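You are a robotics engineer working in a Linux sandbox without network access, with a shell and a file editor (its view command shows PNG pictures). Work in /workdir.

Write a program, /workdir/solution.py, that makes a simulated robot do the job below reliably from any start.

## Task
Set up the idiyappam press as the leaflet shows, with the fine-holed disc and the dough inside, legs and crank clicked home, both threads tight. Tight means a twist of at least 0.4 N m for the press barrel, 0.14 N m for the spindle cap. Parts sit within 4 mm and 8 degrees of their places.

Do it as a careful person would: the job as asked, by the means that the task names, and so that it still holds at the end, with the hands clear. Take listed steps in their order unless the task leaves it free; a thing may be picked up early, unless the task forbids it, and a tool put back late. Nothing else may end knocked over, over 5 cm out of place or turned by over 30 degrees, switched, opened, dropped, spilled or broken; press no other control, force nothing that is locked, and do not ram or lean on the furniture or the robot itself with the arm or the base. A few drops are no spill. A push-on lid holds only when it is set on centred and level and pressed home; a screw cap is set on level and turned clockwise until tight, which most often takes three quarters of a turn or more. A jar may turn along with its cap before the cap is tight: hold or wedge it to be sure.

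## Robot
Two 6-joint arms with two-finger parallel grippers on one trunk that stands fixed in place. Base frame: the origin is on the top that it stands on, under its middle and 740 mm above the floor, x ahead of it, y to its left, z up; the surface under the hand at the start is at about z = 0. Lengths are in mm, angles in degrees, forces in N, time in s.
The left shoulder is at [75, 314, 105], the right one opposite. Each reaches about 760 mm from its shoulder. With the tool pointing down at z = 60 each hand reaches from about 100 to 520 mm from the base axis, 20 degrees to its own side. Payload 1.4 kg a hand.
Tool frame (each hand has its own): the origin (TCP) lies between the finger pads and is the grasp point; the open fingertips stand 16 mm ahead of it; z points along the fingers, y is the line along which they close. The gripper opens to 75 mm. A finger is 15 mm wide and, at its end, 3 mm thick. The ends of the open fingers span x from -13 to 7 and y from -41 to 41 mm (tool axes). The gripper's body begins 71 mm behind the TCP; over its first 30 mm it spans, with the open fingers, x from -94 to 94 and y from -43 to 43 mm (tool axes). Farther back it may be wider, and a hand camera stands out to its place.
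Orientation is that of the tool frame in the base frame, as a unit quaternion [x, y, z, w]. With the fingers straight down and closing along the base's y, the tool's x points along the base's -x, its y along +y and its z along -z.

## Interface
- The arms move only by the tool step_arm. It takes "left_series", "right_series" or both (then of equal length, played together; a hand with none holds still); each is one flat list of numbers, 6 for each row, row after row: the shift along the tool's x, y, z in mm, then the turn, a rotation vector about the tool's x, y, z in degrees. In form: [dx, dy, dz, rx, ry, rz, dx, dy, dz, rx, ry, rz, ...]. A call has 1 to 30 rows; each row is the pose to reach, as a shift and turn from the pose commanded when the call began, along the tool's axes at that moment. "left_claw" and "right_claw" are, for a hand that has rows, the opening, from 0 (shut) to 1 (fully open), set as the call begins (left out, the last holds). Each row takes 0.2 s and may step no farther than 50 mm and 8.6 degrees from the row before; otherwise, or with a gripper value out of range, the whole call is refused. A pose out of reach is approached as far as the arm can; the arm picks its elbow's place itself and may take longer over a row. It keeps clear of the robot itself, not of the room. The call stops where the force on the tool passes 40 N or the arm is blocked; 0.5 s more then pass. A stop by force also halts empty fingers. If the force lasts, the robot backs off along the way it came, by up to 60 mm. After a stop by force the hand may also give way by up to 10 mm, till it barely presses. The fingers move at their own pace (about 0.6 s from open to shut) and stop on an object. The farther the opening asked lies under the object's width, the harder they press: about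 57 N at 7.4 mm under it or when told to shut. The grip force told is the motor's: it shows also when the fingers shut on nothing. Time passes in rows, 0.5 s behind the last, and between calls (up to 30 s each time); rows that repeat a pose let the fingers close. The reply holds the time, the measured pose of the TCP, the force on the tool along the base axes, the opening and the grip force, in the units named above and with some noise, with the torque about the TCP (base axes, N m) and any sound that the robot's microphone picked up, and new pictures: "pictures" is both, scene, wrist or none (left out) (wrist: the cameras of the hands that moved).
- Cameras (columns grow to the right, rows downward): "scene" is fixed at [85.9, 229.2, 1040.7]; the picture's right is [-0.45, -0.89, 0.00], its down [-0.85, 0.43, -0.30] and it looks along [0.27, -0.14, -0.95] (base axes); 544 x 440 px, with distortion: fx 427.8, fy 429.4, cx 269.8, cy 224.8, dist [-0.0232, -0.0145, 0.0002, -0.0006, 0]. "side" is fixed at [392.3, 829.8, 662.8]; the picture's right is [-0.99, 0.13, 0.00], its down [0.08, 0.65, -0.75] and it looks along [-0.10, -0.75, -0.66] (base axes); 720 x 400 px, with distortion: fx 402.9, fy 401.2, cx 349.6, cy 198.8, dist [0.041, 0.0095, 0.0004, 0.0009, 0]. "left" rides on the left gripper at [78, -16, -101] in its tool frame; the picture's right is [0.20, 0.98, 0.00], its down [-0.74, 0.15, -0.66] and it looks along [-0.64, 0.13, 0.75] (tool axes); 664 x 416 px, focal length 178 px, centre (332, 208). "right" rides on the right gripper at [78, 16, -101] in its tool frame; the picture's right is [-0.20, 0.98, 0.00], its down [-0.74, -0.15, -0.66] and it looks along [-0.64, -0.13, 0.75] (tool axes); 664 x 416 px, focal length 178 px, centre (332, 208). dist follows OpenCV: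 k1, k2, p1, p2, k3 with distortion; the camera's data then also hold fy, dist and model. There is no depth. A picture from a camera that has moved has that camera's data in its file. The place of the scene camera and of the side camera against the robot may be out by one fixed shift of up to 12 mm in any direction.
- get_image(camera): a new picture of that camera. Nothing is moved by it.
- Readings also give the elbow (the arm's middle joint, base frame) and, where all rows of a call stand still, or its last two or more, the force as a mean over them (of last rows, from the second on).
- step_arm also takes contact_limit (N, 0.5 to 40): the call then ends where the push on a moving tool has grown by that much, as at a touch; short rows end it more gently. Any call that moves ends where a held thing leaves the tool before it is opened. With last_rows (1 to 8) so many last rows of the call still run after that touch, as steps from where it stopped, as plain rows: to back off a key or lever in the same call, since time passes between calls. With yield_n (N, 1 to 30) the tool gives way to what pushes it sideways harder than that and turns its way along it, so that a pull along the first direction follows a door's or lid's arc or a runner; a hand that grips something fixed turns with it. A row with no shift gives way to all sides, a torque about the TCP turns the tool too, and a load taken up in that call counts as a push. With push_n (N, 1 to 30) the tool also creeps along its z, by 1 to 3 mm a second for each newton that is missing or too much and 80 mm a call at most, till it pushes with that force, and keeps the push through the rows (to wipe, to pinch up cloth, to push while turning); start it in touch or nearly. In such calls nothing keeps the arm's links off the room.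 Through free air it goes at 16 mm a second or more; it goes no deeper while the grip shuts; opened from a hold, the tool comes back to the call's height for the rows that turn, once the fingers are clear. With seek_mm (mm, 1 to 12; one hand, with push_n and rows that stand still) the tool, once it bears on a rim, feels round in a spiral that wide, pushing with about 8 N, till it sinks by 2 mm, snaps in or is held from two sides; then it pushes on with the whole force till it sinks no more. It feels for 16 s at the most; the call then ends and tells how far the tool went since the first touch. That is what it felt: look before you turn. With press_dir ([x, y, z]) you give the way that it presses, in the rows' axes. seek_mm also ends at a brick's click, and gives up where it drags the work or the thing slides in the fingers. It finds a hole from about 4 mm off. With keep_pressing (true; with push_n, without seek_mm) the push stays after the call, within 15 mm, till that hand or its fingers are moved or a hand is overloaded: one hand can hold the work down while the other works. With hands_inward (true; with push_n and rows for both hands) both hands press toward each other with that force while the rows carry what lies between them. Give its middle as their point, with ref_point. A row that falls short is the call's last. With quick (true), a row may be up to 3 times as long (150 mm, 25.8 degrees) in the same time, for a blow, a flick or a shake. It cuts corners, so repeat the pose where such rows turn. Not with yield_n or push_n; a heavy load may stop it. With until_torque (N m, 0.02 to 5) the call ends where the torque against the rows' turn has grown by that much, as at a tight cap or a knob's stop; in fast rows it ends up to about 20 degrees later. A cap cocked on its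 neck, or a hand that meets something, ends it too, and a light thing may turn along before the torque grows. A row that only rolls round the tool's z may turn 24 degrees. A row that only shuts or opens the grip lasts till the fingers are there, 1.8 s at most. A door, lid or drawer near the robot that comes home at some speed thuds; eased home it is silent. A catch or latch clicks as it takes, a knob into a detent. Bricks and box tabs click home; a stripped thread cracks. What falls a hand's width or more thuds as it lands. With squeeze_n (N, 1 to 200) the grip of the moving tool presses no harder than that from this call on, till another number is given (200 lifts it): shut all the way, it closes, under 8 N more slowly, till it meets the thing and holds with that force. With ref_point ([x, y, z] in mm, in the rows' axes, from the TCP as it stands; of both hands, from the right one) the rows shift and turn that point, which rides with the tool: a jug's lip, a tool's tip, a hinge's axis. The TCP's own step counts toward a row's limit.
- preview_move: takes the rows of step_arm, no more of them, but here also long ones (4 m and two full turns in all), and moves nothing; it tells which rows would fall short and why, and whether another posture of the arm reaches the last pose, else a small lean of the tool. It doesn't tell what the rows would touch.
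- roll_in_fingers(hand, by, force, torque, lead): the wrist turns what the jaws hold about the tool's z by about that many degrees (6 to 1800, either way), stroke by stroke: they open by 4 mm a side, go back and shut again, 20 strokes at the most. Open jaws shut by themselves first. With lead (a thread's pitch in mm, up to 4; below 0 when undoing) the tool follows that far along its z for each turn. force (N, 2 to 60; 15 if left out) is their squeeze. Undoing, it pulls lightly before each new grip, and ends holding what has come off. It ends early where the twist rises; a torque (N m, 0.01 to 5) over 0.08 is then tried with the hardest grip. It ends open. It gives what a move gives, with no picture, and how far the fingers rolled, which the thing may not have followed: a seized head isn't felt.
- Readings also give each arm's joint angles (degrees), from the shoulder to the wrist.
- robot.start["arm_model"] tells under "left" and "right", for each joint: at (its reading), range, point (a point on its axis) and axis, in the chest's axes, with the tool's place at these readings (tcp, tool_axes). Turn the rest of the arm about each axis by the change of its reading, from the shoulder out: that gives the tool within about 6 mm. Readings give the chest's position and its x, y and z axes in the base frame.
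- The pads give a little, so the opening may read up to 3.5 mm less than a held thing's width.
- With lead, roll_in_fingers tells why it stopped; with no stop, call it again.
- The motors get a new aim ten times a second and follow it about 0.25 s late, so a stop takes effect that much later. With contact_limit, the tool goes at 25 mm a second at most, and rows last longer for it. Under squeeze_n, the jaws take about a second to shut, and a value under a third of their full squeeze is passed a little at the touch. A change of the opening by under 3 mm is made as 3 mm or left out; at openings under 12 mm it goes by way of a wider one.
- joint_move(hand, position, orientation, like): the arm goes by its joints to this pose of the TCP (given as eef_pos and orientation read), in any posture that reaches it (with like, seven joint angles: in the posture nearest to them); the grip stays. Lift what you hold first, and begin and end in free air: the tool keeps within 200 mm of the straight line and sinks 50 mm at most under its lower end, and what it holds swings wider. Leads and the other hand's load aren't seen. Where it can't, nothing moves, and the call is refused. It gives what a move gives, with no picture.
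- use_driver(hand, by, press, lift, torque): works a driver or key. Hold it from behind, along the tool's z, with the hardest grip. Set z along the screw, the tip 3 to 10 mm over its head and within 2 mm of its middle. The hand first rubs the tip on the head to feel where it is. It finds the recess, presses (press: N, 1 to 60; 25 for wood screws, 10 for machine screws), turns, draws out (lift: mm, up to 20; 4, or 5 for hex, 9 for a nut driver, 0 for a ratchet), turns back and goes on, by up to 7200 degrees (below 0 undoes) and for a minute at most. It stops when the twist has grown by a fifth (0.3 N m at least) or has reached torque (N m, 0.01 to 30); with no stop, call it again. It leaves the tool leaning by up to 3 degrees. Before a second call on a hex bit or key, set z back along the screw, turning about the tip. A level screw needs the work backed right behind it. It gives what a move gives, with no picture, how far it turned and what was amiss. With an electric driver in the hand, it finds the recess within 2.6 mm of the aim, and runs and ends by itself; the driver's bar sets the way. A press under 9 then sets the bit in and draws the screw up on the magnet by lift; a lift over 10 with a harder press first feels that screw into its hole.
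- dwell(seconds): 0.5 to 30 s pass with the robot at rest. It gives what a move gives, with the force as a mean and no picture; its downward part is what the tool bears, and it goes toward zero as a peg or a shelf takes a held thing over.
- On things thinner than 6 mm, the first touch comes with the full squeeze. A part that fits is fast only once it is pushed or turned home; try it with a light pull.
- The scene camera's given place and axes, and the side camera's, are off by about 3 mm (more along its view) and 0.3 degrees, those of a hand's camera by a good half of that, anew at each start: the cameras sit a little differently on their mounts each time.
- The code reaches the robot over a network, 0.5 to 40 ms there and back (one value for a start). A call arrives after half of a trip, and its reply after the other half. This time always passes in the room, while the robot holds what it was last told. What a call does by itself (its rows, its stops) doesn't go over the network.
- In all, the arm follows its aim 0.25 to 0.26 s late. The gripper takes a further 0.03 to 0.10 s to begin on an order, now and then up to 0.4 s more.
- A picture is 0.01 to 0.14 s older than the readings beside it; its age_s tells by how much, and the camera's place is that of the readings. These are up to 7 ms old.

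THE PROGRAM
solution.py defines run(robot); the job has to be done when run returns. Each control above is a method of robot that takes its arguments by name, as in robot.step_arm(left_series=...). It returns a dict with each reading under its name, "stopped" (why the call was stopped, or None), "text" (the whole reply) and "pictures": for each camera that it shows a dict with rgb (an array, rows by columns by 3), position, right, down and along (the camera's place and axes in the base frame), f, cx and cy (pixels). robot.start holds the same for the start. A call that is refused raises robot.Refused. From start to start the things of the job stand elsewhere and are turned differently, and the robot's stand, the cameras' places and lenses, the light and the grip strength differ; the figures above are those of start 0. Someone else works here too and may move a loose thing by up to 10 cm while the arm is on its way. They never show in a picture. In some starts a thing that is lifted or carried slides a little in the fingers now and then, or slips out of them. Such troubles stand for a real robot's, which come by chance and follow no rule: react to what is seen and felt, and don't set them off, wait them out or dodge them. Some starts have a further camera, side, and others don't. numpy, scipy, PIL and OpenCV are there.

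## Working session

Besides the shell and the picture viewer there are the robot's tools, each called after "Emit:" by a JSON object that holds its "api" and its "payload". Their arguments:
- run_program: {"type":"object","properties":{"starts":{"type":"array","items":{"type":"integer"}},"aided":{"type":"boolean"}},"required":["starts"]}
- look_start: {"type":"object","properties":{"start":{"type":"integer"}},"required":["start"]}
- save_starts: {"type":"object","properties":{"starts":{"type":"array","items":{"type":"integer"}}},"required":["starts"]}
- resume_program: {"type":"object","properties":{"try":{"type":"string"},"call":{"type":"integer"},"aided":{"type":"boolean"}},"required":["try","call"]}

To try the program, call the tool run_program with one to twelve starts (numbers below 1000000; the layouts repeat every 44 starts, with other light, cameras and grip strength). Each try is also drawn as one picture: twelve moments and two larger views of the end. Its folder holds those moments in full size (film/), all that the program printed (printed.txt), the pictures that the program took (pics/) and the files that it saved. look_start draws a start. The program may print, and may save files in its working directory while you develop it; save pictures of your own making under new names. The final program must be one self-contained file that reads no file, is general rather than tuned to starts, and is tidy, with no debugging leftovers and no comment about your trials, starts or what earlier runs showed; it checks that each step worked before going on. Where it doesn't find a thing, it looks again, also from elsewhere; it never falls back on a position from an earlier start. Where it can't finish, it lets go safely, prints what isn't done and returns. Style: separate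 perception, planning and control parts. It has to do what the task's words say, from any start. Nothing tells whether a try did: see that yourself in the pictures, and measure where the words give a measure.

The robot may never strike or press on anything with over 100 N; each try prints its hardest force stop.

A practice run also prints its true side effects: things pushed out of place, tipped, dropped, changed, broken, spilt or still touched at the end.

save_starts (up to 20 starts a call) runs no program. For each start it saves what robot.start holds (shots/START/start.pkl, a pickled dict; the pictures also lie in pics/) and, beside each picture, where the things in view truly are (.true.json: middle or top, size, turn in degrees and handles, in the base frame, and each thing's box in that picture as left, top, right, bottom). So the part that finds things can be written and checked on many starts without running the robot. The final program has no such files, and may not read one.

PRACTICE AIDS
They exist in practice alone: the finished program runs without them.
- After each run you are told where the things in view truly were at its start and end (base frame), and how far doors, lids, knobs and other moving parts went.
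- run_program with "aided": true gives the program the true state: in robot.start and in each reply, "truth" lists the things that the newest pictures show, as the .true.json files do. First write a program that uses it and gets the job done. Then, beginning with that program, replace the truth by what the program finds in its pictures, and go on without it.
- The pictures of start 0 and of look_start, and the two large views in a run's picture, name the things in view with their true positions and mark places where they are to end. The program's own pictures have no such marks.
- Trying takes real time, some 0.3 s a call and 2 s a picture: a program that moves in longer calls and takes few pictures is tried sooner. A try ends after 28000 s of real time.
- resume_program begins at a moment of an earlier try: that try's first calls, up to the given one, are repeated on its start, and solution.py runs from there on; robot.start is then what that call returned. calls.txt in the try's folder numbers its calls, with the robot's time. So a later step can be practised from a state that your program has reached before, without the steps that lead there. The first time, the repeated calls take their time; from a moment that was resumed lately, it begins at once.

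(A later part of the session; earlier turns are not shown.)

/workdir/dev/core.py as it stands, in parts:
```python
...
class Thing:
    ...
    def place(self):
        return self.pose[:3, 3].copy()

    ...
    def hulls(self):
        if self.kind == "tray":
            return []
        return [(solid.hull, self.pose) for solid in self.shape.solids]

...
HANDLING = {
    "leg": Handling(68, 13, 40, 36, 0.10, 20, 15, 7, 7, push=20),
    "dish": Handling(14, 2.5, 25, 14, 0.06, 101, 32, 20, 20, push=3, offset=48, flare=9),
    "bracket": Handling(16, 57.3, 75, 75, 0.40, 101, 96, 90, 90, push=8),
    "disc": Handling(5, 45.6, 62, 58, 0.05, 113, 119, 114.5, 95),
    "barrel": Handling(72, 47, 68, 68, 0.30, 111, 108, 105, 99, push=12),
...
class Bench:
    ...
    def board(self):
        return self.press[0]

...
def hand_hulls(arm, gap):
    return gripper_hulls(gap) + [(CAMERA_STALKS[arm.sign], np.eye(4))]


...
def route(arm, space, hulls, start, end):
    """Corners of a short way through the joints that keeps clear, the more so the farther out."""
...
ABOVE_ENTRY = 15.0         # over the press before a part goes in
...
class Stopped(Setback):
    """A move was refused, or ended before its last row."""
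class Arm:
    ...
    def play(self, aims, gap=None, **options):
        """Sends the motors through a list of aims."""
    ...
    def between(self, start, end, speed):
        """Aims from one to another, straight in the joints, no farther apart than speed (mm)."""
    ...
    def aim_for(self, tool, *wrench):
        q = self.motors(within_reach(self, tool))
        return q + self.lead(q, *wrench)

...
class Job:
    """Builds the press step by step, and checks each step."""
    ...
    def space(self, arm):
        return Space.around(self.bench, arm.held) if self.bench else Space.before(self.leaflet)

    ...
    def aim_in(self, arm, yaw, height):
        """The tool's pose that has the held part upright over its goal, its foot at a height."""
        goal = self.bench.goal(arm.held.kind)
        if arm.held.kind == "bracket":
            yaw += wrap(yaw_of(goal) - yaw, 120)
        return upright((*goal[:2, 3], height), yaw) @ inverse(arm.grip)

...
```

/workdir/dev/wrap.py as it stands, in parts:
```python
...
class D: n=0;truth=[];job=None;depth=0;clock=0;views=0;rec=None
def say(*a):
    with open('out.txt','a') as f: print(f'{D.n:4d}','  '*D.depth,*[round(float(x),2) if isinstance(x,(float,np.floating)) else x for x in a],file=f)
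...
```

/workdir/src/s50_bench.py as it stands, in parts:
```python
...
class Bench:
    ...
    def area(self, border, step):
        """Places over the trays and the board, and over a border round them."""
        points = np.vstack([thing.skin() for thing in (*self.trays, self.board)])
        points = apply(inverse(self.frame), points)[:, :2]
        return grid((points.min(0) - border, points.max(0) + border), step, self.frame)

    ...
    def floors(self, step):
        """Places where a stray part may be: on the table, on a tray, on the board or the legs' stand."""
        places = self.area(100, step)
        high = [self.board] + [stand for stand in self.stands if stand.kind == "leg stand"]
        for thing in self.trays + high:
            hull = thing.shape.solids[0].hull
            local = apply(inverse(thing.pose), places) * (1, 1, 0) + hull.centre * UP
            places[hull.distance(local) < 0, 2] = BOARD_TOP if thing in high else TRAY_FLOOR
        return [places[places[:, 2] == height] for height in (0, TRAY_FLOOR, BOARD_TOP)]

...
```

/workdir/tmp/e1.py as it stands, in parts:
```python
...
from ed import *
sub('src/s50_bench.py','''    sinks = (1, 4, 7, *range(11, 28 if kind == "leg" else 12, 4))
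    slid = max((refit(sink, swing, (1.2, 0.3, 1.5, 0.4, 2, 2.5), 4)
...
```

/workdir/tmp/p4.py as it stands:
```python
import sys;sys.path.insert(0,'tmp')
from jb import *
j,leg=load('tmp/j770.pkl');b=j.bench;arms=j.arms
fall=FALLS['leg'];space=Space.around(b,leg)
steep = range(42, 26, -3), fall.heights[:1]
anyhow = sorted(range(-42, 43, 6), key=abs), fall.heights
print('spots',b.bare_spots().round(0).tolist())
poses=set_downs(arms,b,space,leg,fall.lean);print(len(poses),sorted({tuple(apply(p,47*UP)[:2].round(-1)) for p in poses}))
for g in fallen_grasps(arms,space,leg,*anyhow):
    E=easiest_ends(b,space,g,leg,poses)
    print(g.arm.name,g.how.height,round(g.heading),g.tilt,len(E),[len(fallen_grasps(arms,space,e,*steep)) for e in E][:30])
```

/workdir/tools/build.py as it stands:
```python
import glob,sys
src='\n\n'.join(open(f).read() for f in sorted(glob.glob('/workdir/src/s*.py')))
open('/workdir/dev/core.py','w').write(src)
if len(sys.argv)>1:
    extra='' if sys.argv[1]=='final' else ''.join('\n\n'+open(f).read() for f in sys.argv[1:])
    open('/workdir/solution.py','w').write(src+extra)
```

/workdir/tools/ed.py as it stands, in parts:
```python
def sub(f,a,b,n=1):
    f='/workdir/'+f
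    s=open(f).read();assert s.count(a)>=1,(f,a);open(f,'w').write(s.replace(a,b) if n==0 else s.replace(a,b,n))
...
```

```bash
cd /workdir; export OMP_NUM_THREADS=1; cat > tmp/e2.py <<'E'
import sys;sys.path.insert(0,'tools')
from ed import *
sub('src/s50_bench.py','''        places = self.area(100, step)
''','''        places = self.area(100, step) * (1, 1, 0)
''')
E
python tmp/e2.py; python tools/build.py; python tmp/p4.py | cut -c1-260; cat dev/wrap.py
```

```text
spots [[140.0, -82.0, -0.0], [140.0, -52.0, -0.0], [140.0, -22.0, -0.0], [141.0, 8.0, -0.0], [141.0, 38.0, -0.0], [141.0, 68.0, -0.0], [141.0, 98.0, -0.0], [142.0, 128.0, -0.0], [142.0, 158.0, -0.0], [142.0, 188.0, -0.0], [142.0, 218.0, -0.0], [142.0, 248.0, -
503 [(np.float64(140.0), np.float64(-80.0)), (np.float64(140.0), np.float64(-50.0)), (np.float64(140.0), np.float64(-20.0)), (np.float64(140.0), np.float64(10.0)), (np.float64(140.0), np.float64(40.0)), (np.float64(140.0), np.float64(70.0)), (np.float64(140.0)
left 34 50 0 272 [6, 8, 6, 0, 6, 4, 6, 6, 6, 6, 8, 6, 0, 6, 4, 6, 6, 0, 0, 6, 6, 6, 6, 3, 6, 6, 6, 6, 3, 7]
left 34 50 -6 263 [6, 0, 6, 6, 4, 6, 6, 6, 6, 6, 0, 4, 6, 6, 0, 0, 6, 6, 6, 3, 6, 6, 6, 6, 6, 6, 3, 7, 6, 8]
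left 34 50 6 283 [6, 8, 6, 0, 4, 6, 6, 6, 9, 6, 8, 6, 6, 6, 0, 4, 6, 6, 0, 6, 0, 6, 6, 6, 3, 6, 6, 6, 6, 3]
left 34 50 -12 253 [6, 0, 6, 4, 6, 6, 6, 6, 0, 6, 4, 0, 6, 0, 6, 6, 3, 6, 6, 6, 6, 6, 3, 6, 6, 6, 6, 8, 6, 6]
left 34 50 12 282 [6, 8, 6, 4, 0, 6, 6, 6, 6, 9, 6, 8, 6, 6, 6, 0, 6, 4, 6, 6, 6, 0, 0, 6, 6, 6, 3, 6, 6, 6]
left 34 50 18 277 [6, 8, 6, 4, 6, 0, 6, 6, 6, 9, 6, 6, 8, 6, 6, 6, 0, 6, 6, 4, 6, 6, 6, 0, 0, 6, 6, 6, 6, 3]
left 34 50 24 261 [6, 8, 6, 4, 6, 6, 6, 0, 6, 9, 6, 6, 8, 6, 6, 6, 6, 0, 6, 4, 6, 6, 6, 0, 0, 6, 6, 6, 6, 6]
left 34 50 30 254 [6, 8, 6, 4, 6, 6, 6, 6, 0, 9, 6, 6, 8, 6, 6, 6, 6, 6, 0, 6, 4, 6, 6, 0, 6, 0, 6, 6, 6, 6]
# ---------------- development wrapper (never part of the final file) ----------------
import os, pickle, time, traceback, sys, json
np.set_printoptions(precision=1, suppress=True, linewidth=220)
NAMES={'round press board':'board','noodle dish':'dish','three-cornered bracket':'bracket','rice dough roll':'dough','brass piston':'piston','press leg':'leg','press barrel':'barrel','spindle cap':'cap','press crank':'crank','dark tray':'tray','fine-holed disc':'disc','slotted disc':'disc','star-holed disc':'disc'}
class D: n=0;truth=[];job=None;depth=0;clock=0;views=0;rec=None
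def say(*a):
    with open('out.txt','a') as f: print(f'{D.n:4d}','  '*D.depth,*[round(float(x),2) if isinstance(x,(float,np.floating)) else x for x in a],file=f)
def true_place(t):
    k=NAMES[t['name']];P=upright([*t['centre'][:2],t['foot_top_z'][0]],t['yaw'])
    return (P@pose([{'barrel':-21.5,'crank':-27}.get(k,0),-15.5*(k=='bracket'),0]))[:3,3]
def vs(th):
    c=[t for t in D.truth if NAMES.get(t['name'])==th.kind]
    if not c: return f'{th.kind}@{th.place}'
    t=min(c,key=lambda t:norm(true_place(t)-th.place))
    return f"{th.kind}@{th.place} err{th.place-true_place(t)} yaw{wrap(yaw_of(th.pose)-t['yaw'],th.shape.period or 1e-3):.1f} tilt {lean_of(th.pose):.1f}/{t.get('tilt')}"
class Proxy:
    def __init__(s,robot): s._r=robot;s.start=robot.start;s.Refused=robot.Refused
    def __getattr__(s,name):
        def f(**kw):
            D.n+=1
            try: r=getattr(s._r,name)(**kw)
            except s.Refused as e: say('REFUSED',name,e);raise
            if r.get('truth') and name=='get_image': D.truth=r['truth']
            D.clock=r.get('clock',D.clock)
            ex=[l for l in r['text'].split('\n') if not l.startswith(('left_','right_','chest','clock')) and 'joints allow' not in l]
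            if name!='get_image' and ex: say('>',ex)
            pickle.dump((D.n,name,kw,{k:v for k,v in r.items() if k not in('pictures','text')}),D.rec);D.rec.flush()
            return r
        return f
def hook(cls,name,before=None,after=None,nest=False):
    g=getattr(cls,name) if cls else globals()[name]
    def f(*a,**k):
        if before: before(*a,**k)
        D.depth+=nest
        try: r=g(*a,**k)
        finally: D.depth-=nest
        if after: after(r,*a,**k)
        return r
    setattr(cls,name,f) if cls else globals().__setitem__(name,f)
def snap(f,extra=None):
    j=D.job;r=j.body.robot;j.body.robot=None
    pickle.dump((D.n,j,extra),open(f,'wb'));j.body.robot=r
def saved_view(v,arm):
    j=D.job;os.makedirs('views',exist_ok=True)
    things=[(t.kind,t.pose) for t in j.bench.things] if j.bench else []
    pickle.dump(dict(n=D.n,arm=arm.name,links=arm.links(),trim=arm.trim,gap=arm.gap,mount=arm.rig.mount,errors=arm.rig.errors,tints=arm.rig.table_tints,things=things,press=[t in j.bench.press for t in j.bench.things] if j.bench else [],held=(j.bench.things.index(arm.held),arm.taken) if arm.held else None,truth=D.truth,f=v.focal,c=v.centre,dist=v.dist),open(f'views/{D.n}.pkl','wb'))
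hook(Arm,'view',after=saved_view)
hook(Arm,'approach',after=lambda r,a,T,p=TIP,*x,**k:say('approach z',apply(T,p)[2],'miss',apply(a.tool,p)-apply(T,p),rotvec(a.tool[:3,:3]@T[:3,:3].T),'F',a.force,'gap',a.gap))
hook(Arm,'press',after=lambda r,a,T,F,*x,**k:say('press',F,'hd',heading_of(T[-1]),'lag',wrap(heading_of(a.tool)-heading_of(T[-1])),'miss',apply(a.tool,TIP)-apply(T[-1],TIP),'z',(a.tool@a.grip)[2,3] if a.held else apply(a.tool,TIP)[2],'F',a.force,'M',a.torque[2],'gap',a.gap))
hook(Arm,'set_fingers',after=lambda r,a,g,*x,**k:say('fingers',g,'->',a.gap))
hook(Job,'travel',after=lambda r,j,a,T,*x,**k:say('travel',a.name,apply(T,TIP),round(heading_of(T)),round(tilt_of(T)),'gap',a.gap))
hook(Bench,'sight',after=lambda r,b,v,S,*x:say('sight_press' if S[0].kind=='board' else 'sight_part',r,vs(S[0]),*(('|',vs(S[-1])) if len(S)>1 else ()),'trim',v.jitter*10))
hook(Bench,'sight_fitted',after=lambda r,b,v,p,*x:say('sight_fitted',r,vs(p),'off',p.place-b.seat_of(p)[:3,3]))
hook(None,'sight_held',after=lambda r,v,k,g,d:say('sight_held',r[0],(v.tool@r[1]-v.tool@g)[:3,3],rotvec(v.tool@r[1]@inverse(v.tool@g))))
def slide(r,j,a,*x):
    t=[t for t in D.truth if NAMES.get(t['name'])==a.held.kind];b=[t for t in D.truth if t['name']=='round press board']
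    if not t or not b: return
    t=min(t,key=lambda t:norm(true_place(t)-a.held.place));off=j.bench.board.place-true_place(b[0]);P=a.tool@a.taken
    mid=np.array((0,0,47*(a.held.kind=='leg')));e=rot([0,0,heading_of(a.tool)]).T@(true_place(t)+off+mid-apply(P,mid))
    G=a.tool@a.grip;say('TRUE-taken',e,'tilt',t['tilt'],lean_of(P),'TRUE-grip',rot([0,0,heading_of(a.tool)]).T@(true_place(t)+off+mid-apply(G,mid)),lean_of(G))
    if norm(e)>(7 if a.held.kind=='dish' else 4.5): print('SLID?',D.n,a.held.kind,e,t['tilt'])
hook(Job,'sight_both',after=slide)
hook(Job,'survey',after=lambda r,j:[say('found',vs(t)) for t in j.bench.things]+[say(a.name,a.rig.errors) for a in j.arms]+[say('cpu',time.process_time())])
def begin(j,kind):
    n=len(j.bench.press)-1+len(j.tight);say('=== STEP',n,kind,'clock',D.clock,'cpu',time.process_time())
    if not os.path.exists(f'step{n}.pkl'): snap(f'step{n}.pkl')
hook(Job,'fit_part',before=begin);hook(Job,'screw',before=begin)
hook(Job,'put_down',before=lambda j,a,e:say('PUT DOWN',e[:3,3],lean_of(e)))
def stock(j,c):
    D.before={id(t):t for t in j.bench.things};say('LOOK AGAIN',c)
def stocked(r,j,c):
    say('stock cpu',time.process_time(),'missing',{k:j.bench.missing(k) for k in KIT if j.bench.missing(k)})
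    for t in j.bench.things:
        if id(t) not in D.before or t.kind=='board': say('NEW',vs(t))
    for t in D.truth:
        if t.get('tilt',0)>5 and t['name'] in NAMES: say('TIPPED',t['name'],t['centre'],t['tilt'],t['foot_top_z']);print('TIPPED',D.n,t['name'],t['centre'],t['tilt'])
hook(Job,'look_again',before=stock,after=stocked)
hook(Bench,'take_stock',before=lambda b,V,S:pickle.dump((b,V,D.truth,S),open(f'stock{D.n}.pkl','wb')))
_init=Setback.__init__
def _setback(s,*a): Exception.__init__(s,*a);say('!!! SETBACK',*a)
Setback.__init__=_setback
_work=Job.work
def work(j):
    try: _work(j);say('END clock',D.clock,'cpu',time.process_time())
    except Exception: say(traceback.format_exc());snap('fail.pkl');raise
Job.work=work
_run,_Job=run,Job
def run(robot):
    D.rec=open('rec.pkl','wb');p=Proxy(robot)
    sys.modules['__main__'].__dict__.update({k:v for k,v in globals().items() if isinstance(v,type)})
    import types;m=types.ModuleType(Job.__module__);m.__dict__.update(globals());sys.modules[Job.__module__]=m
    init=Job.__init__
    def new(j,r):
        D.job=j
        if os.path.exists('/workdir/dev/resume.json') and 'scene' not in robot.start.get('pictures',{}):
            d,first=json.load(open('/workdir/dev/resume.json'))
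            D.n,old,_=pickle.load(open(f'/workdir/runs/{d}/step{first}.pkl','rb'));j.__dict__.update(old.__dict__);j.body.robot=r
        else: init(j,r)
    Job.__init__=new
    try: _run(p)
    finally: Job.__init__=init
def routed(c,arm,space,hulls,a,b):
    w=[a,*c];m=min(space.clearance(arm.rig.chain(p+(q-p)*s)[2],hulls) for p,q in zip(w,w[1:]) for s in np.linspace(0,1,9))
    if m<4 and D.job.bench: say('TIGHT ROUTE',m,len(c))
hook(None,'route',after=routed)
```

```bash
cd /workdir; export OMP_NUM_THREADS=1; cat > dev/drop.py <<'E'
# ---------------- practice only: drops parts on purpose to exercise the recovery ----------------
_set_in=Job.set_in
def set_in(j,arm,yaw):
    if not hasattr(D,'drops'):
        D.rng=np.random.default_rng(int(abs(j.bench.board.place[1])*1000)%100000)
        D.drops=set(D.rng.choice(DROP_KINDS,DROP_COUNT,replace=False))
    kind=arm.held.kind
    if kind in D.drops:
        D.drops.remove(kind);how=HANDLING[kind]
        tool=j.aim_in(arm,yaw,how.entry+ABOVE_ENTRY)
        corners=route(arm,j.space(arm),hand_hulls(arm,arm.gap)+Thing(kind,arm.grip).hulls(),arm.aim,arm.aim_for(tool))
        aims=[arm.aim]
        for c in corners: aims+=arm.between(aims[-1],c,28)
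        k=0 if D.rng.random()<DROP_EARLY else int(D.rng.uniform(.1,.75)*len(aims))
        if k: arm.play(aims[1:k+1])
        at=(arm.tool@arm.grip)[:3,3];say('DROP',kind,at);print('DROP',D.n,kind,at)
        arm.held=None
        arm.play((aims[k+1:k+4] if k else [])+[aims[min(k+3,len(aims)-1)] if k else arm.aim]*4,min(arm.gap+12,75))
        raise Stopped('dropped on purpose')
    return _set_in(j,arm,yaw)
Job.set_in=set_in
DROP_KINDS=['leg','leg','leg','dish','bracket','disc','barrel','dough','piston','cap','crank'];DROP_COUNT=2;DROP_EARLY=.25
E
cat dev/stop.py; cat > dev/stop1.py <<'E'
_rem=Job.remaining
def remaining(j):
    for name,act in _rem(j):
        if 'dish' in name: return
        yield name,act
Job.remaining=remaining
E
python tools/build.py dev/wrap.py dev/stop1.py
```

```text
class Done(BaseException): pass
def _stop(j,kind):
    if kind=='barrel': raise Done
hook(Job,'fit_part',before=_stop)
_run2=run
def run(robot):
    try: _run2(robot)
    except Done: pass
```

Emit:
{"api": "run_program", "payload": {"starts": [770,731], "aided": true}}

```text
start 770: the program ran to its end; ended at 263 s after 149 calls; force stops 0; side effects: none; picture: runs/054_start770/film.png
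truly, at the start (base frame, mm): round press board middle [365.0, 75.0, 10.0], turned -81.0 degrees; noodle dish middle [283.0, 448.0, 14.0], turned -99.0 degrees; three-cornered bracket middle [263.0, 296.0, 15.0], turned -99.0 degrees; fine-holed disc middle [259.0, -169.0, 16.0], turned -95.0 degrees; rice dough roll middle [357.0, -90.0, 31.0], turned -95.0 degrees; brass piston middle [345.0, -167.0, 16.0], turned -95.0 degrees; press leg middle [422.0, 445.0, 54.0], turned -99.0 degrees; press leg middle [413.0, 391.0, 54.0], turned -99.0 degrees; press leg middle [404.0, 337.0, 54.0], turned -100.0 degrees; press barrel middle [439.0, -121.0, 44.0], turned -95.0 degrees; spindle cap middle [429.0, -234.0, 39.0], turned -95.0 degrees; press crank middle [335.0, -274.0, 23.0], turned -95.0 degrees; dark tray middle [308.0, 358.0, 10.0], turned -99.0 degrees; dark tray middle [347.0, -197.0, 7.0], turned -95.0 degrees; slotted disc middle [252.0, -249.0, 16.0], turned -95.0 degrees; star-holed disc middle [266.0, -90.0, 16.0], turned -95.0 degrees
truly, at the end (base frame, mm): round press board middle [365.0, 75.0, 10.0], turned -81.0 degrees; noodle dish middle [283.0, 448.0, 14.0], turned -99.0 degrees; three-cornered bracket middle [263.0, 296.0, 15.0], turned -99.0 degrees; fine-holed disc middle [259.0, -169.0, 16.0], turned -95.0 degrees; rice dough roll middle [357.0, -90.0, 31.0], turned -95.0 degrees; brass piston middle [345.0, -167.0, 16.0], turned -95.0 degrees; press leg middle [325.0, 123.0, 54.0], turned -156.0 degrees; press leg middle [343.0, 17.0, 54.0], turned -160.0 degrees; press leg middle [426.0, 85.0, 54.0], turned -139.0 degrees; press barrel middle [439.0, -121.0, 44.0], turned -95.0 degrees; spindle cap middle [429.0, -234.0, 39.0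], turned -95.0 degrees; press crank middle [335.0, -274.0, 23.0], turned -95.0 degrees; dark tray middle [308.0, 358.0, 10.0], turned -99.0 degrees; slotted disc middle [252.0, -249.0, 16.0], turned -95.0 degrees
The press is set up.

start 731: the program ran to its end; ended at 331 s after 179 calls; force stops 0; side effects: none; picture: runs/054_start731/film.png
truly, at the start (base frame, mm): round press board middle [437.0, 289.0, 10.0], turned -139.0 degrees; noodle dish middle [675.0, 608.0, 14.0], turned -152.0 degrees; three-cornered bracket middle [543.0, 531.0, 15.0], turned -152.0 degrees; fine-holed disc middle [195.0, 182.0, 16.0], turned -137.0 degrees; rice dough roll middle [320.0, 176.0, 31.0], turned -137.0 degrees; brass piston middle [260.0, 126.0, 16.0], turned -137.0 degrees; press leg middle [757.0, 495.0, 54.0], turned -152.0 degrees; press leg middle [709.0, 469.0, 54.0], turned -152.0 degrees; press leg middle [660.0, 444.0, 54.0], turned -152.0 degrees; press barrel middle [360.0, 97.0, 44.0], turned -137.0 degrees; spindle cap middle [277.0, 20.0, 39.0], turned -137.0 degrees; press crank middle [181.0, 54.0, 23.0], turned -137.0 degrees; dark tray middle [241.0, 102.0, 7.0], turned -137.0 degrees; star-holed disc middle [253.0, 236.0, 16.0], turned -137.0 degrees; slotted disc middle [136.0, 128.0, 16.0], turned -137.0 degrees
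truly, at the end (base frame, mm): round press board middle [438.0, 290.0, 10.0], turned -140.0 degrees; noodle dish middle [675.0, 607.0, 14.0], turned -152.0 degrees; three-cornered bracket middle [542.0, 531.0, 15.0], turned -152.0 degrees; fine-holed disc middle [195.0, 182.0, 16.0], turned -137.0 degrees; rice dough roll middle [320.0, 176.0, 31.0], turned -137.0 degrees; brass piston middle [260.0, 126.0, 16.0], turned -137.0 degrees; press leg middle [377.0, 279.0, 54.0], turned -136.0 degrees; press leg middle [459.0, 348.0, 54.0], turned -125.0 degrees; press leg middle [478.0, 243.0, 54.0], turned -154.0 degrees; press barrel middle [360.0, 97.0, 44.0], turned -137.0 degrees; spindle cap middle [277.0, 20.0, 39.0], turned -137.0 degrees; press crank middle [181.0, 54.0, 23.0], turned -137.0 degrees; dark tray middle [241.0, 102.0, 7.0], turned -137.0 degrees; star-holed disc middle [253.0, 236.0, 16.0], turned -137.0 degrees; slotted disc middle [136.0, 128.0, 16.0], turned -137.0 degrees
Setback (set in leg 2): stopped in row 8 (left hand): the held thing left the tool; the commanded pose is now the measured one
The press is set up.
```

```bash
cd /workdir; grep -E "SETBACK|STEP|NEW|TIPPED|PUT" runs/054_start770/out.txt runs/054_start731/out.txt | cut -c1-170; python tools/build.py dev/wrap.py dev/drop.py
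```

```text
runs/054_start770/out.txt:  51  === STEP 0 leg clock 107.7 cpu 51.81
runs/054_start770/out.txt:  79  === STEP 1 leg clock 172.4 cpu 53.22
runs/054_start770/out.txt: 122  === STEP 2 leg clock 224.1 cpu 56.04
runs/054_start731/out.txt:  48  === STEP 0 leg clock 89.6 cpu 53.37
runs/054_start731/out.txt:  76  === STEP 1 leg clock 157.8 cpu 55.01
runs/054_start731/out.txt:  88  !!! SETBACK stopped in row 8 (left hand): the held thing left the tool; the commanded pose is now the measured one
runs/054_start731/out.txt: 120  NEW board@[432.5 299.5  -0. ] err[-4.5 10.5 -0. ] yaw-0.2 tilt 0.0/0
runs/054_start731/out.txt: 120  === STEP 1 leg clock 234.4 cpu 65.38
runs/054_start731/out.txt: 149  === STEP 2 leg clock 282.7 cpu 67.71
```

Emit:
{"api": "run_program", "payload": {"starts": [801,803,806,810,812,814,817,820], "aided": true}}

```text
start 801: the program ran to its end; ended at 1278 s after 734 calls; force stops 0; side effects: none; picture: runs/055_start801/film.png
truly, at the start (base frame, mm): round press board middle [311.0, -114.0, 10.0], turned -85.0 degrees; noodle dish middle [301.0, 244.0, 14.0], turned -93.0 degrees; three-cornered bracket middle [300.0, 91.0, 15.0], turned -93.0 degrees; fine-holed disc middle [257.0, -369.0, 16.0], turned -98.0 degrees; rice dough roll middle [358.0, -294.0, 31.0], turned -98.0 degrees; brass piston middle [343.0, -370.0, 16.0], turned -98.0 degrees; press leg middle [440.0, 258.0, 54.0], turned -93.0 degrees; press leg middle [437.0, 203.0, 54.0], turned -93.0 degrees; press leg middle [435.0, 149.0, 54.0], turned -93.0 degrees; press barrel middle [439.0, -329.0, 44.0], turned -98.0 degrees; spindle cap middle [423.0, -442.0, 39.0], turned -98.0 degrees; press crank middle [328.0, -477.0, 23.0],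 turned -98.0 degrees; star-holed disc middle [268.0, -289.0, 16.0], turned -98.0 degrees; dark tray middle [343.0, -401.0, 7.0], turned -98.0 degrees; dark tray middle [337.0, 158.0, 10.0], turned -93.0 degrees; slotted disc middle [246.0, -448.0, 16.0], turned -98.0 degrees
truly, at the end (base frame, mm): round press board middle [312.0, -115.0, 10.0], turned -87.0 degrees; noodle dish middle [312.0, -115.0, 30.0], turned -169.0 degrees; three-cornered bracket middle [328.0, -115.0, 101.0], turned -87.0 degrees; fine-holed disc middle [313.0, -116.0, 97.0], turned -44.0 degrees; rice dough roll middle [314.0, -117.0, 126.0], turned -64.0 degrees; brass piston middle [312.0, -116.0, 165.0], turned -48.0 degrees; press leg middle [278.0, -64.0, 54.0], turned -146.0 degrees; press leg middle [374.0, -111.0, 54.0], turned -132.0 degrees; press leg middle [285.0, -171.0, 54.0], turned -137.0 degrees; press barrel middle [312.0, -137.0, 139.0], turned -91.0 degrees; spindle cap middle [312.0, -116.0, 204.0], turned -41.0 degrees; press crank middle [314.0, -143.0, 246.0], turned -87.0 degrees; slotted disc middle [246.0, -448.0, 16.0], turned -98.0 degrees; dark tray middle [343.0, -401.0, 7.0], turned -98.0 degrees; star-holed disc middle [268.0, -289.0, 16.0], turned -98.0 degrees
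DROP 61 leg [441.8 122.1  54.8]
Setback (set in leg 1): dropped on purpose
Setback (set in the dough): the dough is not where it was
The press is set up.

start 803: the program ran to its end; ended at 1221 s after 738 calls; force stops 0; side effects: none; picture: runs/055_start803/film.png
truly, at the start (base frame, mm): round press board middle [308.0, 152.0, 10.0], turned -95.0 degrees; noodle dish middle [317.0, 532.0, 14.0], turned -99.0 degrees; three-cornered bracket middle [297.0, 381.0, 15.0], turned -99.0 degrees; fine-holed disc middle [276.0, -89.0, 16.0], turned -91.0 degrees; rice dough roll middle [367.0, -2.0, 31.0], turned -91.0 degrees; brass piston middle [361.0, -80.0, 16.0], turned -91.0 degrees; press leg middle [456.0, 530.0, 54.0], turned -99.0 degrees; press leg middle [447.0, 475.0, 54.0], turned -99.0 degrees; press leg middle [438.0, 421.0, 54.0], turned -99.0 degrees; press barrel middle [452.0, -27.0, 44.0], turned -91.0 degrees; spindle cap middle [450.0, -141.0, 39.0], turned -91.0 degrees; press crank middle [359.0, -187.0, 23.0], turned -91.0 degrees; slotted disc middle [274.0, -169.0, 16.0], turned -91.0 degrees; dark tray middle [365.0, -110.0, 7.0], turned -91.0 degrees; dark tray middle [342.0, 442.0, 10.0], turned -99.0 degrees; star-holed disc middle [277.0, -9.0, 16.0], turned -91.0 degrees
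truly, at the end (base frame, mm): round press board middle [306.0, 151.0, 10.0], turned -97.0 degrees; noodle dish middle [306.0, 151.0, 30.0], turned -172.0 degrees; three-cornered bracket middle [321.0, 149.0, 101.0], turned -98.0 degrees; fine-holed disc middle [306.0, 150.0, 97.0], turned -64.0 degrees; rice dough roll middle [306.0, 150.0, 126.0], turned -93.0 degrees; brass piston middle [306.0, 150.0, 165.0], turned -71.0 degrees; press leg middle [268.0, 101.0, 54.0], turned -174.0 degrees; press leg middle [282.0, 208.0, 54.0], turned -132.0 degrees; press leg middle [368.0, 143.0, 54.0], turned -131.0 degrees; press barrel middle [301.0, 130.0, 139.0], turned -102.0 degrees; spindle cap middle [306.0, 151.0, 204.0], turned -13.0 degrees; press crank middle [302.0, 124.0, 246.0], turned -98.0 degrees; dark tray middle [342.0, 442.0, 10.0], turned -99.0 degrees; slotted disc middle [274.0, -169.0, 16.0], turned -91.0 degrees
DROP 142 dish [320.5 538.7  43. ]
Setback (set in the dish): dropped on purpose
DROP 498 cap [417.4  11.4 168.1]
Setback (set in the cap): dropped on purpose
The press is set up.

start 806: the program ran to its end; ended at 797 s after 354 calls; force stops 0; side effects: none; picture: runs/055_start806/film.png
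truly, at the start (base frame, mm): round press board middle [332.0, 94.0, 10.0], turned -102.0 degrees; noodle dish middle [321.0, 458.0, 14.0], turned -90.0 degrees; three-cornered bracket middle [326.0, 305.0, 15.0], turned -90.0 degrees; fine-holed disc middle [230.0, -181.0, 16.0], turned -96.0 degrees; rice dough roll middle [329.0, -103.0, 31.0], turned -96.0 degrees; brass piston middle [316.0, -180.0, 16.0], turned -96.0 degrees; press leg middle [459.0, 478.0, 54.0], turned -90.0 degrees; press leg middle [459.0, 423.0, 54.0], turned -90.0 degrees; press leg middle [459.0, 368.0, 54.0], turned -90.0 degrees; press barrel middle [411.0, -136.0, 44.0], turned -96.0 degrees; spindle cap middle [399.0, -249.0, 39.0], turned -96.0 degrees; press crank middle [305.0, -287.0, 23.0], turned -96.0 degrees; dark tray middle [318.0, -210.0, 7.0], turned -96.0 degrees; slotted disc middle [222.0, -261.0, 16.0], turned -96.0 degrees; dark tray middle [361.0, 373.0, 10.0], turned -90.0 degrees; star-holed disc middle [238.0, -102.0, 16.0], turned -96.0 degrees
truly, at the end (base frame, mm): round press board middle [332.0, 94.0, 10.0], turned -102.0 degrees; noodle dish middle [321.0, 458.0, 14.0], turned -90.0 degrees; three-cornered bracket middle [326.0, 305.0, 15.0], turned -90.0 degrees; fine-holed disc middle [230.0, -181.0, 16.0], turned -96.0 degrees; rice dough roll middle [329.0, -103.0, 31.0], turned -96.0 degrees; brass piston middle [316.0, -180.0, 16.0], turned -96.0 degrees; press leg middle [459.0, 478.0, 54.0], turned -90.0 degrees; press leg middle [459.0, 423.0, 54.0], turned -90.0 degrees; press leg middle [191.0, 74.0, 8.0], turned -148.0 degrees; press barrel middle [411.0, -136.0, 44.0], turned -96.0 degrees; spindle cap middle [399.0, -249.0, 39.0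], turned -96.0 degrees; press crank middle [305.0, -287.0, 23.0], turned -96.0 degrees; slotted disc middle [222.0, -261.0, 16.0], turned -96.0 degrees; dark tray middle [361.0, 373.0, 10.0], turned -90.0 degrees
DROP 61 leg [460.7 363.   70.3]
Setback (set in leg 1): dropped on purpose
TIPPED 92 press leg [405.0, 364.0, 17.0] 101
Setback (set in leg 1): the leg had to be put down and must be taken anew
TIPPED 150 press leg [191.0, 74.0, 8.0] 92
Setback (set in leg 1): a pose was out of reach
TIPPED 195 press leg [191.0, 74.0, 8.0] 92
Setback (set in leg 1): a pose was out of reach
TIPPED 227 press leg [191.0, 74.0, 8.0] 92
Setback (set in leg 1): a pose was out of reach
TIPPED 263 press leg [191.0, 74.0, 8.0] 92
Setback (set in leg 1): a pose was out of reach
TIPPED 302 press leg [191.0, 74.0, 8.0] 92
Setback (set in leg 1): a pose was out of reach
TIPPED 347 press leg [191.0, 74.0, 8.0] 92
Setback (set in leg 1): a pose was out of reach
Not done: set in leg 1, set in leg 2, set in leg 3, set in the dish, set in the bracket, set in the disc, set in the barrel, screw the barrel tight, set in the dough, set in the piston, set in the cap, screw the cap tight, set in the crank

start 810: the program ran to its end; ended at 1497 s after 856 calls; force stops 0; side effects: none; picture: runs/055_start810/film.png
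truly, at the start (base frame, mm): round press board middle [354.0, 161.0, 10.0], turned -76.0 degrees; noodle dish middle [300.0, 550.0, 14.0], turned -100.0 degrees; three-cornered bracket middle [279.0, 399.0, 15.0], turned -100.0 degrees; fine-holed disc middle [268.0, -96.0, 16.0], turned -91.0 degrees; rice dough roll middle [358.0, -9.0, 31.0], turned -91.0 degrees; brass piston middle [353.0, -87.0, 16.0], turned -91.0 degrees; press leg middle [440.0, 546.0, 54.0], turned -100.0 degrees; press leg middle [430.0, 492.0, 54.0], turned -100.0 degrees; press leg middle [420.0, 437.0, 54.0], turned -100.0 degrees; press barrel middle [443.0, -34.0, 44.0], turned -91.0 degrees; spindle cap middle [442.0, -148.0, 39.0], turned -91.0 degrees; press crank middle [352.0, -194.0, 23.0], turned -91.0 degrees; slotted disc middle [267.0, -176.0, 16.0], turned -91.0 degrees; dark tray middle [357.0, -117.0, 7.0], turned -91.0 degrees; dark tray middle [325.0, 460.0, 10.0], turned -100.0 degrees; star-holed disc middle [268.0, -16.0, 16.0], turned -91.0 degrees
truly, at the end (base frame, mm): round press board middle [352.0, 162.0, 10.0], turned -80.0 degrees; noodle dish middle [351.0, 163.0, 30.0], turned 121.0 degrees; three-cornered bracket middle [347.0, 148.0, 101.0], turned 159.0 degrees; fine-holed disc middle [353.0, 163.0, 97.0], turned -59.0 degrees; rice dough roll middle [354.0, 163.0, 126.0], turned -73.0 degrees; brass piston middle [352.0, 162.0, 165.0], turned -65.0 degrees; press leg middle [313.0, 210.0, 54.0], turned -160.0 degrees; press leg middle [331.0, 104.0, 54.0], turned -156.0 degrees; press leg middle [414.0, 173.0, 54.0], turned -131.0 degrees; press barrel middle [351.0, 183.0, 139.0], turned 94.0 degrees; spindle cap middle [352.0, 162.0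, 204.0], turned -84.0 degrees; press crank middle [357.0, 135.0, 246.0], turned -80.0 degrees; dark tray middle [325.0, 460.0, 10.0], turned -100.0 degrees
DROP 141 dish [301.3 544.6 193.3]
Setback (set in the dish): dropped on purpose
SLID? 219 bracket [-2.1 -1.  -4.3] 1
DROP 265 barrel [425.5  34.2 156.4]
Setback (set in the barrel): dropped on purpose
TIPPED 296 press barrel [488.0, 57.0, 19.0] 90
Setback (set in the barrel): the barrel had to be put down and must be taken anew
TIPPED 357 press barrel [149.0, 77.0, 19.0] 90
Setback (set in the barrel): the barrel had to be put down and must be taken anew
SLID? 618 dough [ 0.4 -0.  -4.8] 3
The press is set up.

start 812: the program ran to its end; ended at 1061 s after 504 calls; force stops 0; side effects: none; picture: runs/055_start812/film.png
truly, at the start (base frame, mm): round press board middle [283.0, -85.0, 10.0], turned -92.0 degrees; noodle dish middle [228.0, 266.0, 14.0], turned -81.0 degrees; three-cornered bracket middle [258.0, 116.0, 15.0], turned -81.0 degrees; fine-holed disc middle [204.0, -333.0, 16.0], turned -86.0 degrees; rice dough roll middle [288.0, -239.0, 31.0], turned -86.0 degrees; brass piston middle [289.0, -317.0, 16.0], turned -86.0 degrees; press leg middle [361.0, 308.0, 54.0], turned -81.0 degrees; press leg middle [370.0, 254.0, 54.0], turned -81.0 degrees; press leg middle [379.0, 200.0, 54.0], turned -81.0 degrees; press barrel middle [375.0, -257.0, 44.0], turned -86.0 degrees; spindle cap middle [383.0, -371.0, 39.0], turned -86.0 degrees; press crank middle [296.0, -424.0, 23.0], turned -86.0 degrees; dark tray middle [296.0, -347.0, 7.0], turned -86.0 degrees; dark tray middle [281.0, 189.0, 10.0], turned -81.0 degrees; star-holed disc middle [199.0, -253.0, 16.0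], turned -86.0 degrees; slotted disc middle [210.0, -413.0, 16.0], turned -86.0 degrees
truly, at the end (base frame, mm): round press board middle [283.0, -85.0, 10.0], turned -92.0 degrees; noodle dish middle [283.0, -84.0, 30.0], turned 172.0 degrees; three-cornered bracket middle [298.0, -86.0, 101.0], turned -92.0 degrees; fine-holed disc middle [283.0, -85.0, 97.0], turned -83.0 degrees; rice dough roll middle [293.0, -234.0, 31.0], turned -81.0 degrees; brass piston middle [289.0, -317.0, 16.0], turned -86.0 degrees; press leg middle [345.0, -87.0, 54.0], turned -136.0 degrees; press leg middle [253.0, -31.0, 54.0], turned -132.0 degrees; press leg middle [250.0, -138.0, 54.0], turned -130.0 degrees; press barrel middle [427.0, -165.0, 19.0], turned -51.0 degrees; spindle cap middle [383.0, -371.0, 39.0], turned -86.0 degrees; press crank middle [296.0, -424.0, 23.0], turned -86.0 degrees; slotted disc middle [210.0, -413.0, 16.0], turned -86.0 degrees; dark tray middle [296.0, -347.0, 7.0], turned -86.0 degrees; star-holed disc middle [199.0, -253.0, 16.0], turned -86.0 degrees
DROP 205 disc [ 261.8 -275.5  145.7]
Setback (set in the disc): dropped on purpose
DROP 277 barrel [ 368.5 -184.5   95.3]
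Setback (set in the barrel): dropped on purpose
TIPPED 308 press barrel [427.0, -165.0, 19.0] 90
Setback (set in the barrel): the barrel is not to be found
TIPPED 346 press barrel [427.0, -165.0, 19.0] 90
Setback (set in the barrel): no arm can stand the barrel up
TIPPED 383 press barrel [427.0, -165.0, 19.0] 90
Setback (set in the barrel): no arm can stand the barrel up
TIPPED 407 press barrel [427.0, -165.0, 19.0] 90
Setback (set in the barrel): no arm can stand the barrel up
TIPPED 435 press barrel [427.0, -165.0, 19.0] 90
Setback (set in the barrel): no arm can stand the barrel up
TIPPED 467 press barrel [427.0, -165.0, 19.0] 90
Setback (set in the barrel): no arm can stand the barrel up
TIPPED 504 press barrel [427.0, -165.0, 19.0] 90
Setback (set in the barrel): no arm can stand the barrel up
Not done: set in the barrel, screw the barrel tight, set in the dough, set in the piston, set in the cap, screw the cap tight, set in the crank

start 814: the program ran to its end; ended at 1055 s after 532 calls; force stops 0; side effects: none; picture: runs/055_start814/film.png
truly, at the start (base frame, mm): round press board middle [365.0, 75.0, 10.0], turned -81.0 degrees; noodle dish middle [283.0, 448.0, 14.0], turned -99.0 degrees; three-cornered bracket middle [263.0, 296.0, 15.0], turned -99.0 degrees; fine-holed disc middle [259.0, -169.0, 16.0], turned -95.0 degrees; rice dough roll middle [357.0, -90.0, 31.0], turned -95.0 degrees; brass piston middle [345.0, -167.0, 16.0], turned -95.0 degrees; press leg middle [422.0, 445.0, 54.0], turned -99.0 degrees; press leg middle [413.0, 391.0, 54.0], turned -99.0 degrees; press leg middle [404.0, 337.0, 54.0], turned -99.0 degrees; press barrel middle [439.0, -121.0, 44.0], turned -95.0 degrees; spindle cap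 middle [429.0, -234.0, 39.0], turned -95.0 degrees; press crank middle [335.0, -274.0, 23.0], turned -95.0 degrees; dark tray middle [308.0, 358.0, 10.0], turned -99.0 degrees; dark tray middle [347.0, -197.0, 7.0], turned -95.0 degrees; slotted disc middle [252.0, -249.0, 16.0], turned -95.0 degrees; star-holed disc middle [266.0, -90.0, 16.0], turned -95.0 degrees
truly, at the end (base frame, mm): round press board middle [365.0, 75.0, 10.0], turned -81.0 degrees; noodle dish middle [365.0, 75.0, 30.0], turned -136.0 degrees; three-cornered bracket middle [380.0, 77.0, 101.0], turned -81.0 degrees; fine-holed disc middle [364.0, 74.0, 97.0], turned -65.0 degrees; rice dough roll middle [303.0, -66.0, 25.0], turned -117.0 degrees; brass piston middle [345.0, -167.0, 16.0], turned -95.0 degrees; press leg middle [325.0, 123.0, 54.0], turned -154.0 degrees; press leg middle [343.0, 17.0, 54.0], turned -158.0 degrees; press leg middle [426.0, 85.0, 54.0], turned -135.0 degrees; press barrel middle [181.0, 83.0, 19.0], turned -10.0 degrees; spindle cap middle [429.0, -234.0, 39.0], turned -95.0 degrees; press crank middle [335.0, -274.0, 23.0], turned -95.0 degrees; dark tray middle [308.0, 358.0, 10.0], turned -99.0 degrees; slotted disc middle [252.0, -249.0, 16.0], turned -95.0 degrees
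DROP 227 barrel [440.5 -57.5 138. ]
Setback (set in the barrel): dropped on purpose
TIPPED 257 rice dough roll [303.0, -66.0, 25.0] 84
TIPPED 257 press barrel [398.0, -115.0, 23.0] 90
Setback (set in the barrel): the barrel had to be put down and must be taken anew
TIPPED 316 rice dough roll [303.0, -66.0, 25.0] 84
TIPPED 316 press barrel [181.0, 83.0, 19.0] 90
Setback (set in the barrel): the barrel is not where it was
TIPPED 363 rice dough roll [303.0, -66.0, 25.0] 84
TIPPED 363 press barrel [181.0, 83.0, 19.0] 90
Setback (set in the barrel): the barrel is not where it was
TIPPED 396 rice dough roll [303.0, -66.0, 25.0] 84
TIPPED 396 press barrel [181.0, 83.0, 19.0] 90
Setback (set in the barrel): the barrel is not where it was
TIPPED 433 rice dough roll [303.0, -66.0, 25.0] 84
TIPPED 433 press barrel [181.0, 83.0, 19.0] 90
Setback (set in the barrel): the barrel is not where it was
TIPPED 475 rice dough roll [303.0, -66.0, 25.0] 84
TIPPED 475 press barrel [181.0, 83.0, 19.0] 90
Setback (set in the barrel): the barrel is not where it was
TIPPED 522 rice dough roll [303.0, -66.0, 25.0] 84
TIPPED 522 press barrel [181.0, 83.0, 19.0] 90
Setback (set in the barrel): the barrel is not where it was
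Not done: set in the barrel, screw the barrel tight, set in the dough, set in the piston, set in the cap, screw the cap tight, set in the crank

start 817: the program ran to its end; ended at 1493 s after 711 calls; force stops 0; side effects: none; picture: runs/055_start817/film.png
truly, at the start (base frame, mm): round press board middle [329.0, 159.0, 10.0], turned -102.0 degrees; noodle dish middle [314.0, 523.0, 14.0], turned -89.0 degrees; three-cornered bracket middle [322.0, 370.0, 15.0], turned -89.0 degrees; fine-holed disc middle [259.0, -90.0, 16.0], turned -93.0 degrees; rice dough roll middle [353.0, -6.0, 31.0], turned -93.0 degrees; brass piston middle [344.0, -84.0, 16.0], turned -93.0 degrees; press leg middle [452.0, 545.0, 54.0], turned -89.0 degrees; press leg middle [453.0, 490.0, 54.0], turned -89.0 degrees; press leg middle [453.0, 435.0, 54.0], turned -89.0 degrees; press barrel middle [437.0, -35.0, 44.0], turned -93.0 degrees; spindle cap middle [431.0, -148.0, 39.0], turned -93.0 degrees; press crank middle [339.0, -191.0, 23.0], turned -93.0 degrees; slotted disc middle [255.0, -170.0, 16.0], turned -93.0 degrees; dark tray middle [348.0, -114.0, 7.0], turned -93.0 degrees; dark tray middle [355.0, 439.0, 10.0], turned -89.0 degrees; star-holed disc middle [263.0, -10.0, 16.0], turned -93.0 degrees
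truly, at the end (base frame, mm): round press board middle [328.0, 159.0, 10.0], turned -103.0 degrees; noodle dish middle [328.0, 159.0, 30.0], turned -159.0 degrees; three-cornered bracket middle [343.0, 155.0, 101.0], turned -104.0 degrees; fine-holed disc middle [328.0, 159.0, 97.0], turned -60.0 degrees; rice dough roll middle [327.0, 160.0, 126.0], turned -74.0 degrees; brass piston middle [328.0, 159.0, 165.0], turned -52.0 degrees; press leg middle [388.0, 145.0, 54.0], turned -130.0 degrees; press leg middle [309.0, 218.0, 54.0], turned -119.0 degrees; press leg middle [286.0, 113.0, 54.0], turned -149.0 degrees; press barrel middle [322.0, 139.0, 139.0], turned -107.0 degrees; spindle cap middle [413.0, 21.0, 46.0], turned -91.0 degrees; press crank middle [339.0, -191.0, 23.0], turned -93.0 degrees; dark tray middle [355.0, 439.0, 10.0], turned -89.0 degrees
DROP 459 cap [392.2  69.  210.7]
Setback (set in the cap): dropped on purpose
TIPPED 491 spindle cap [413.0, 21.0, 46.0] 19
Setback (set in the cap): the cap is not to be found
TIPPED 528 spindle cap [413.0, 21.0, 46.0] 19
Setback (set in the cap): the cap is not to be found
TIPPED 570 spindle cap [413.0, 21.0, 46.0] 19
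Setback (set in the cap): the cap is not to be found
TIPPED 597 spindle cap [413.0, 21.0, 46.0] 19
Setback (set in the cap): the cap is not to be found
TIPPED 629 spindle cap [413.0, 21.0, 46.0] 19
Setback (set in the cap): the cap is not to be found
TIPPED 666 spindle cap [413.0, 21.0, 46.0] 19
Setback (set in the cap): the cap is not to be found
TIPPED 707 spindle cap [413.0, 21.0, 46.0] 19
Setback (set in the cap): the cap is not to be found
Not done: set in the cap, screw the cap tight, set in the crank

start 820: the program ran to its end; ended at 1245 s after 734 calls; force stops 0; side effects: none; picture: runs/055_start820/film.png
truly, at the start (base frame, mm): round press board middle [352.0, 169.0, 10.0], turned -90.0 degrees; noodle dish middle [291.0, 549.0, 14.0], turned -92.0 degrees; three-cornered bracket middle [292.0, 395.0, 15.0], turned -92.0 degrees; fine-holed disc middle [244.0, -95.0, 16.0], turned -94.0 degrees; rice dough roll middle [339.0, -12.0, 31.0], turned -94.0 degrees; brass piston middle [329.0, -90.0, 16.0], turned -94.0 degrees; press leg middle [429.0, 565.0, 54.0], turned -92.0 degrees; press leg middle [428.0, 510.0, 54.0], turned -92.0 degrees; press leg middle [426.0, 455.0, 54.0], turned -92.0 degrees; press barrel middle [423.0, -42.0, 44.0], turned -94.0 degrees; spindle cap middle [416.0, -155.0, 39.0], turned -94.0 degrees; press crank middle [323.0, -197.0, 23.0], turned -94.0 degrees; dark tray middle [329.0, 462.0, 10.0], turned -92.0 degrees; dark tray middle [333.0, -120.0, 7.0], turned -94.0 degrees; slotted disc middle [239.0, -174.0, 16.0], turned -94.0 degrees; star-holed disc middle [249.0, -15.0, 16.0], turned -94.0 degrees
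truly, at the end (base frame, mm): round press board middle [351.0, 166.0, 10.0], turned -91.0 degrees; noodle dish middle [351.0, 167.0, 30.0], turned -166.0 degrees; three-cornered bracket middle [366.0, 165.0, 101.0], turned -92.0 degrees; fine-holed disc middle [351.0, 165.0, 97.0], turned -56.0 degrees; rice dough roll middle [349.0, 166.0, 126.0], turned -70.0 degrees; brass piston middle [351.0, 165.0, 165.0], turned -63.0 degrees; press leg middle [321.0, 220.0, 54.0], turned -146.0 degrees; press leg middle [413.0, 165.0, 54.0], turned -129.0 degrees; press leg middle [319.0, 113.0, 54.0], turned -154.0 degrees; press barrel middle [349.0, 144.0, 139.0], turned -94.0 degrees; spindle cap middle [351.0, 166.0, 204.0], turned -81.0 degrees; press crank middle [350.0, 138.0, 246.0], turned -91.0 degrees; dark tray middle [328.0, 462.0, 10.0], turned -92.0 degrees; slotted disc middle [239.0, -174.0, 16.0], turned -94.0 degrees
DROP 61 leg [435.8 233.3  61.2]
Setback (set in leg 1): dropped on purpose
DROP 221 bracket [271.2 390.5  44.4]
Setback (set in the bracket): dropped on purpose
The press is set up.
```

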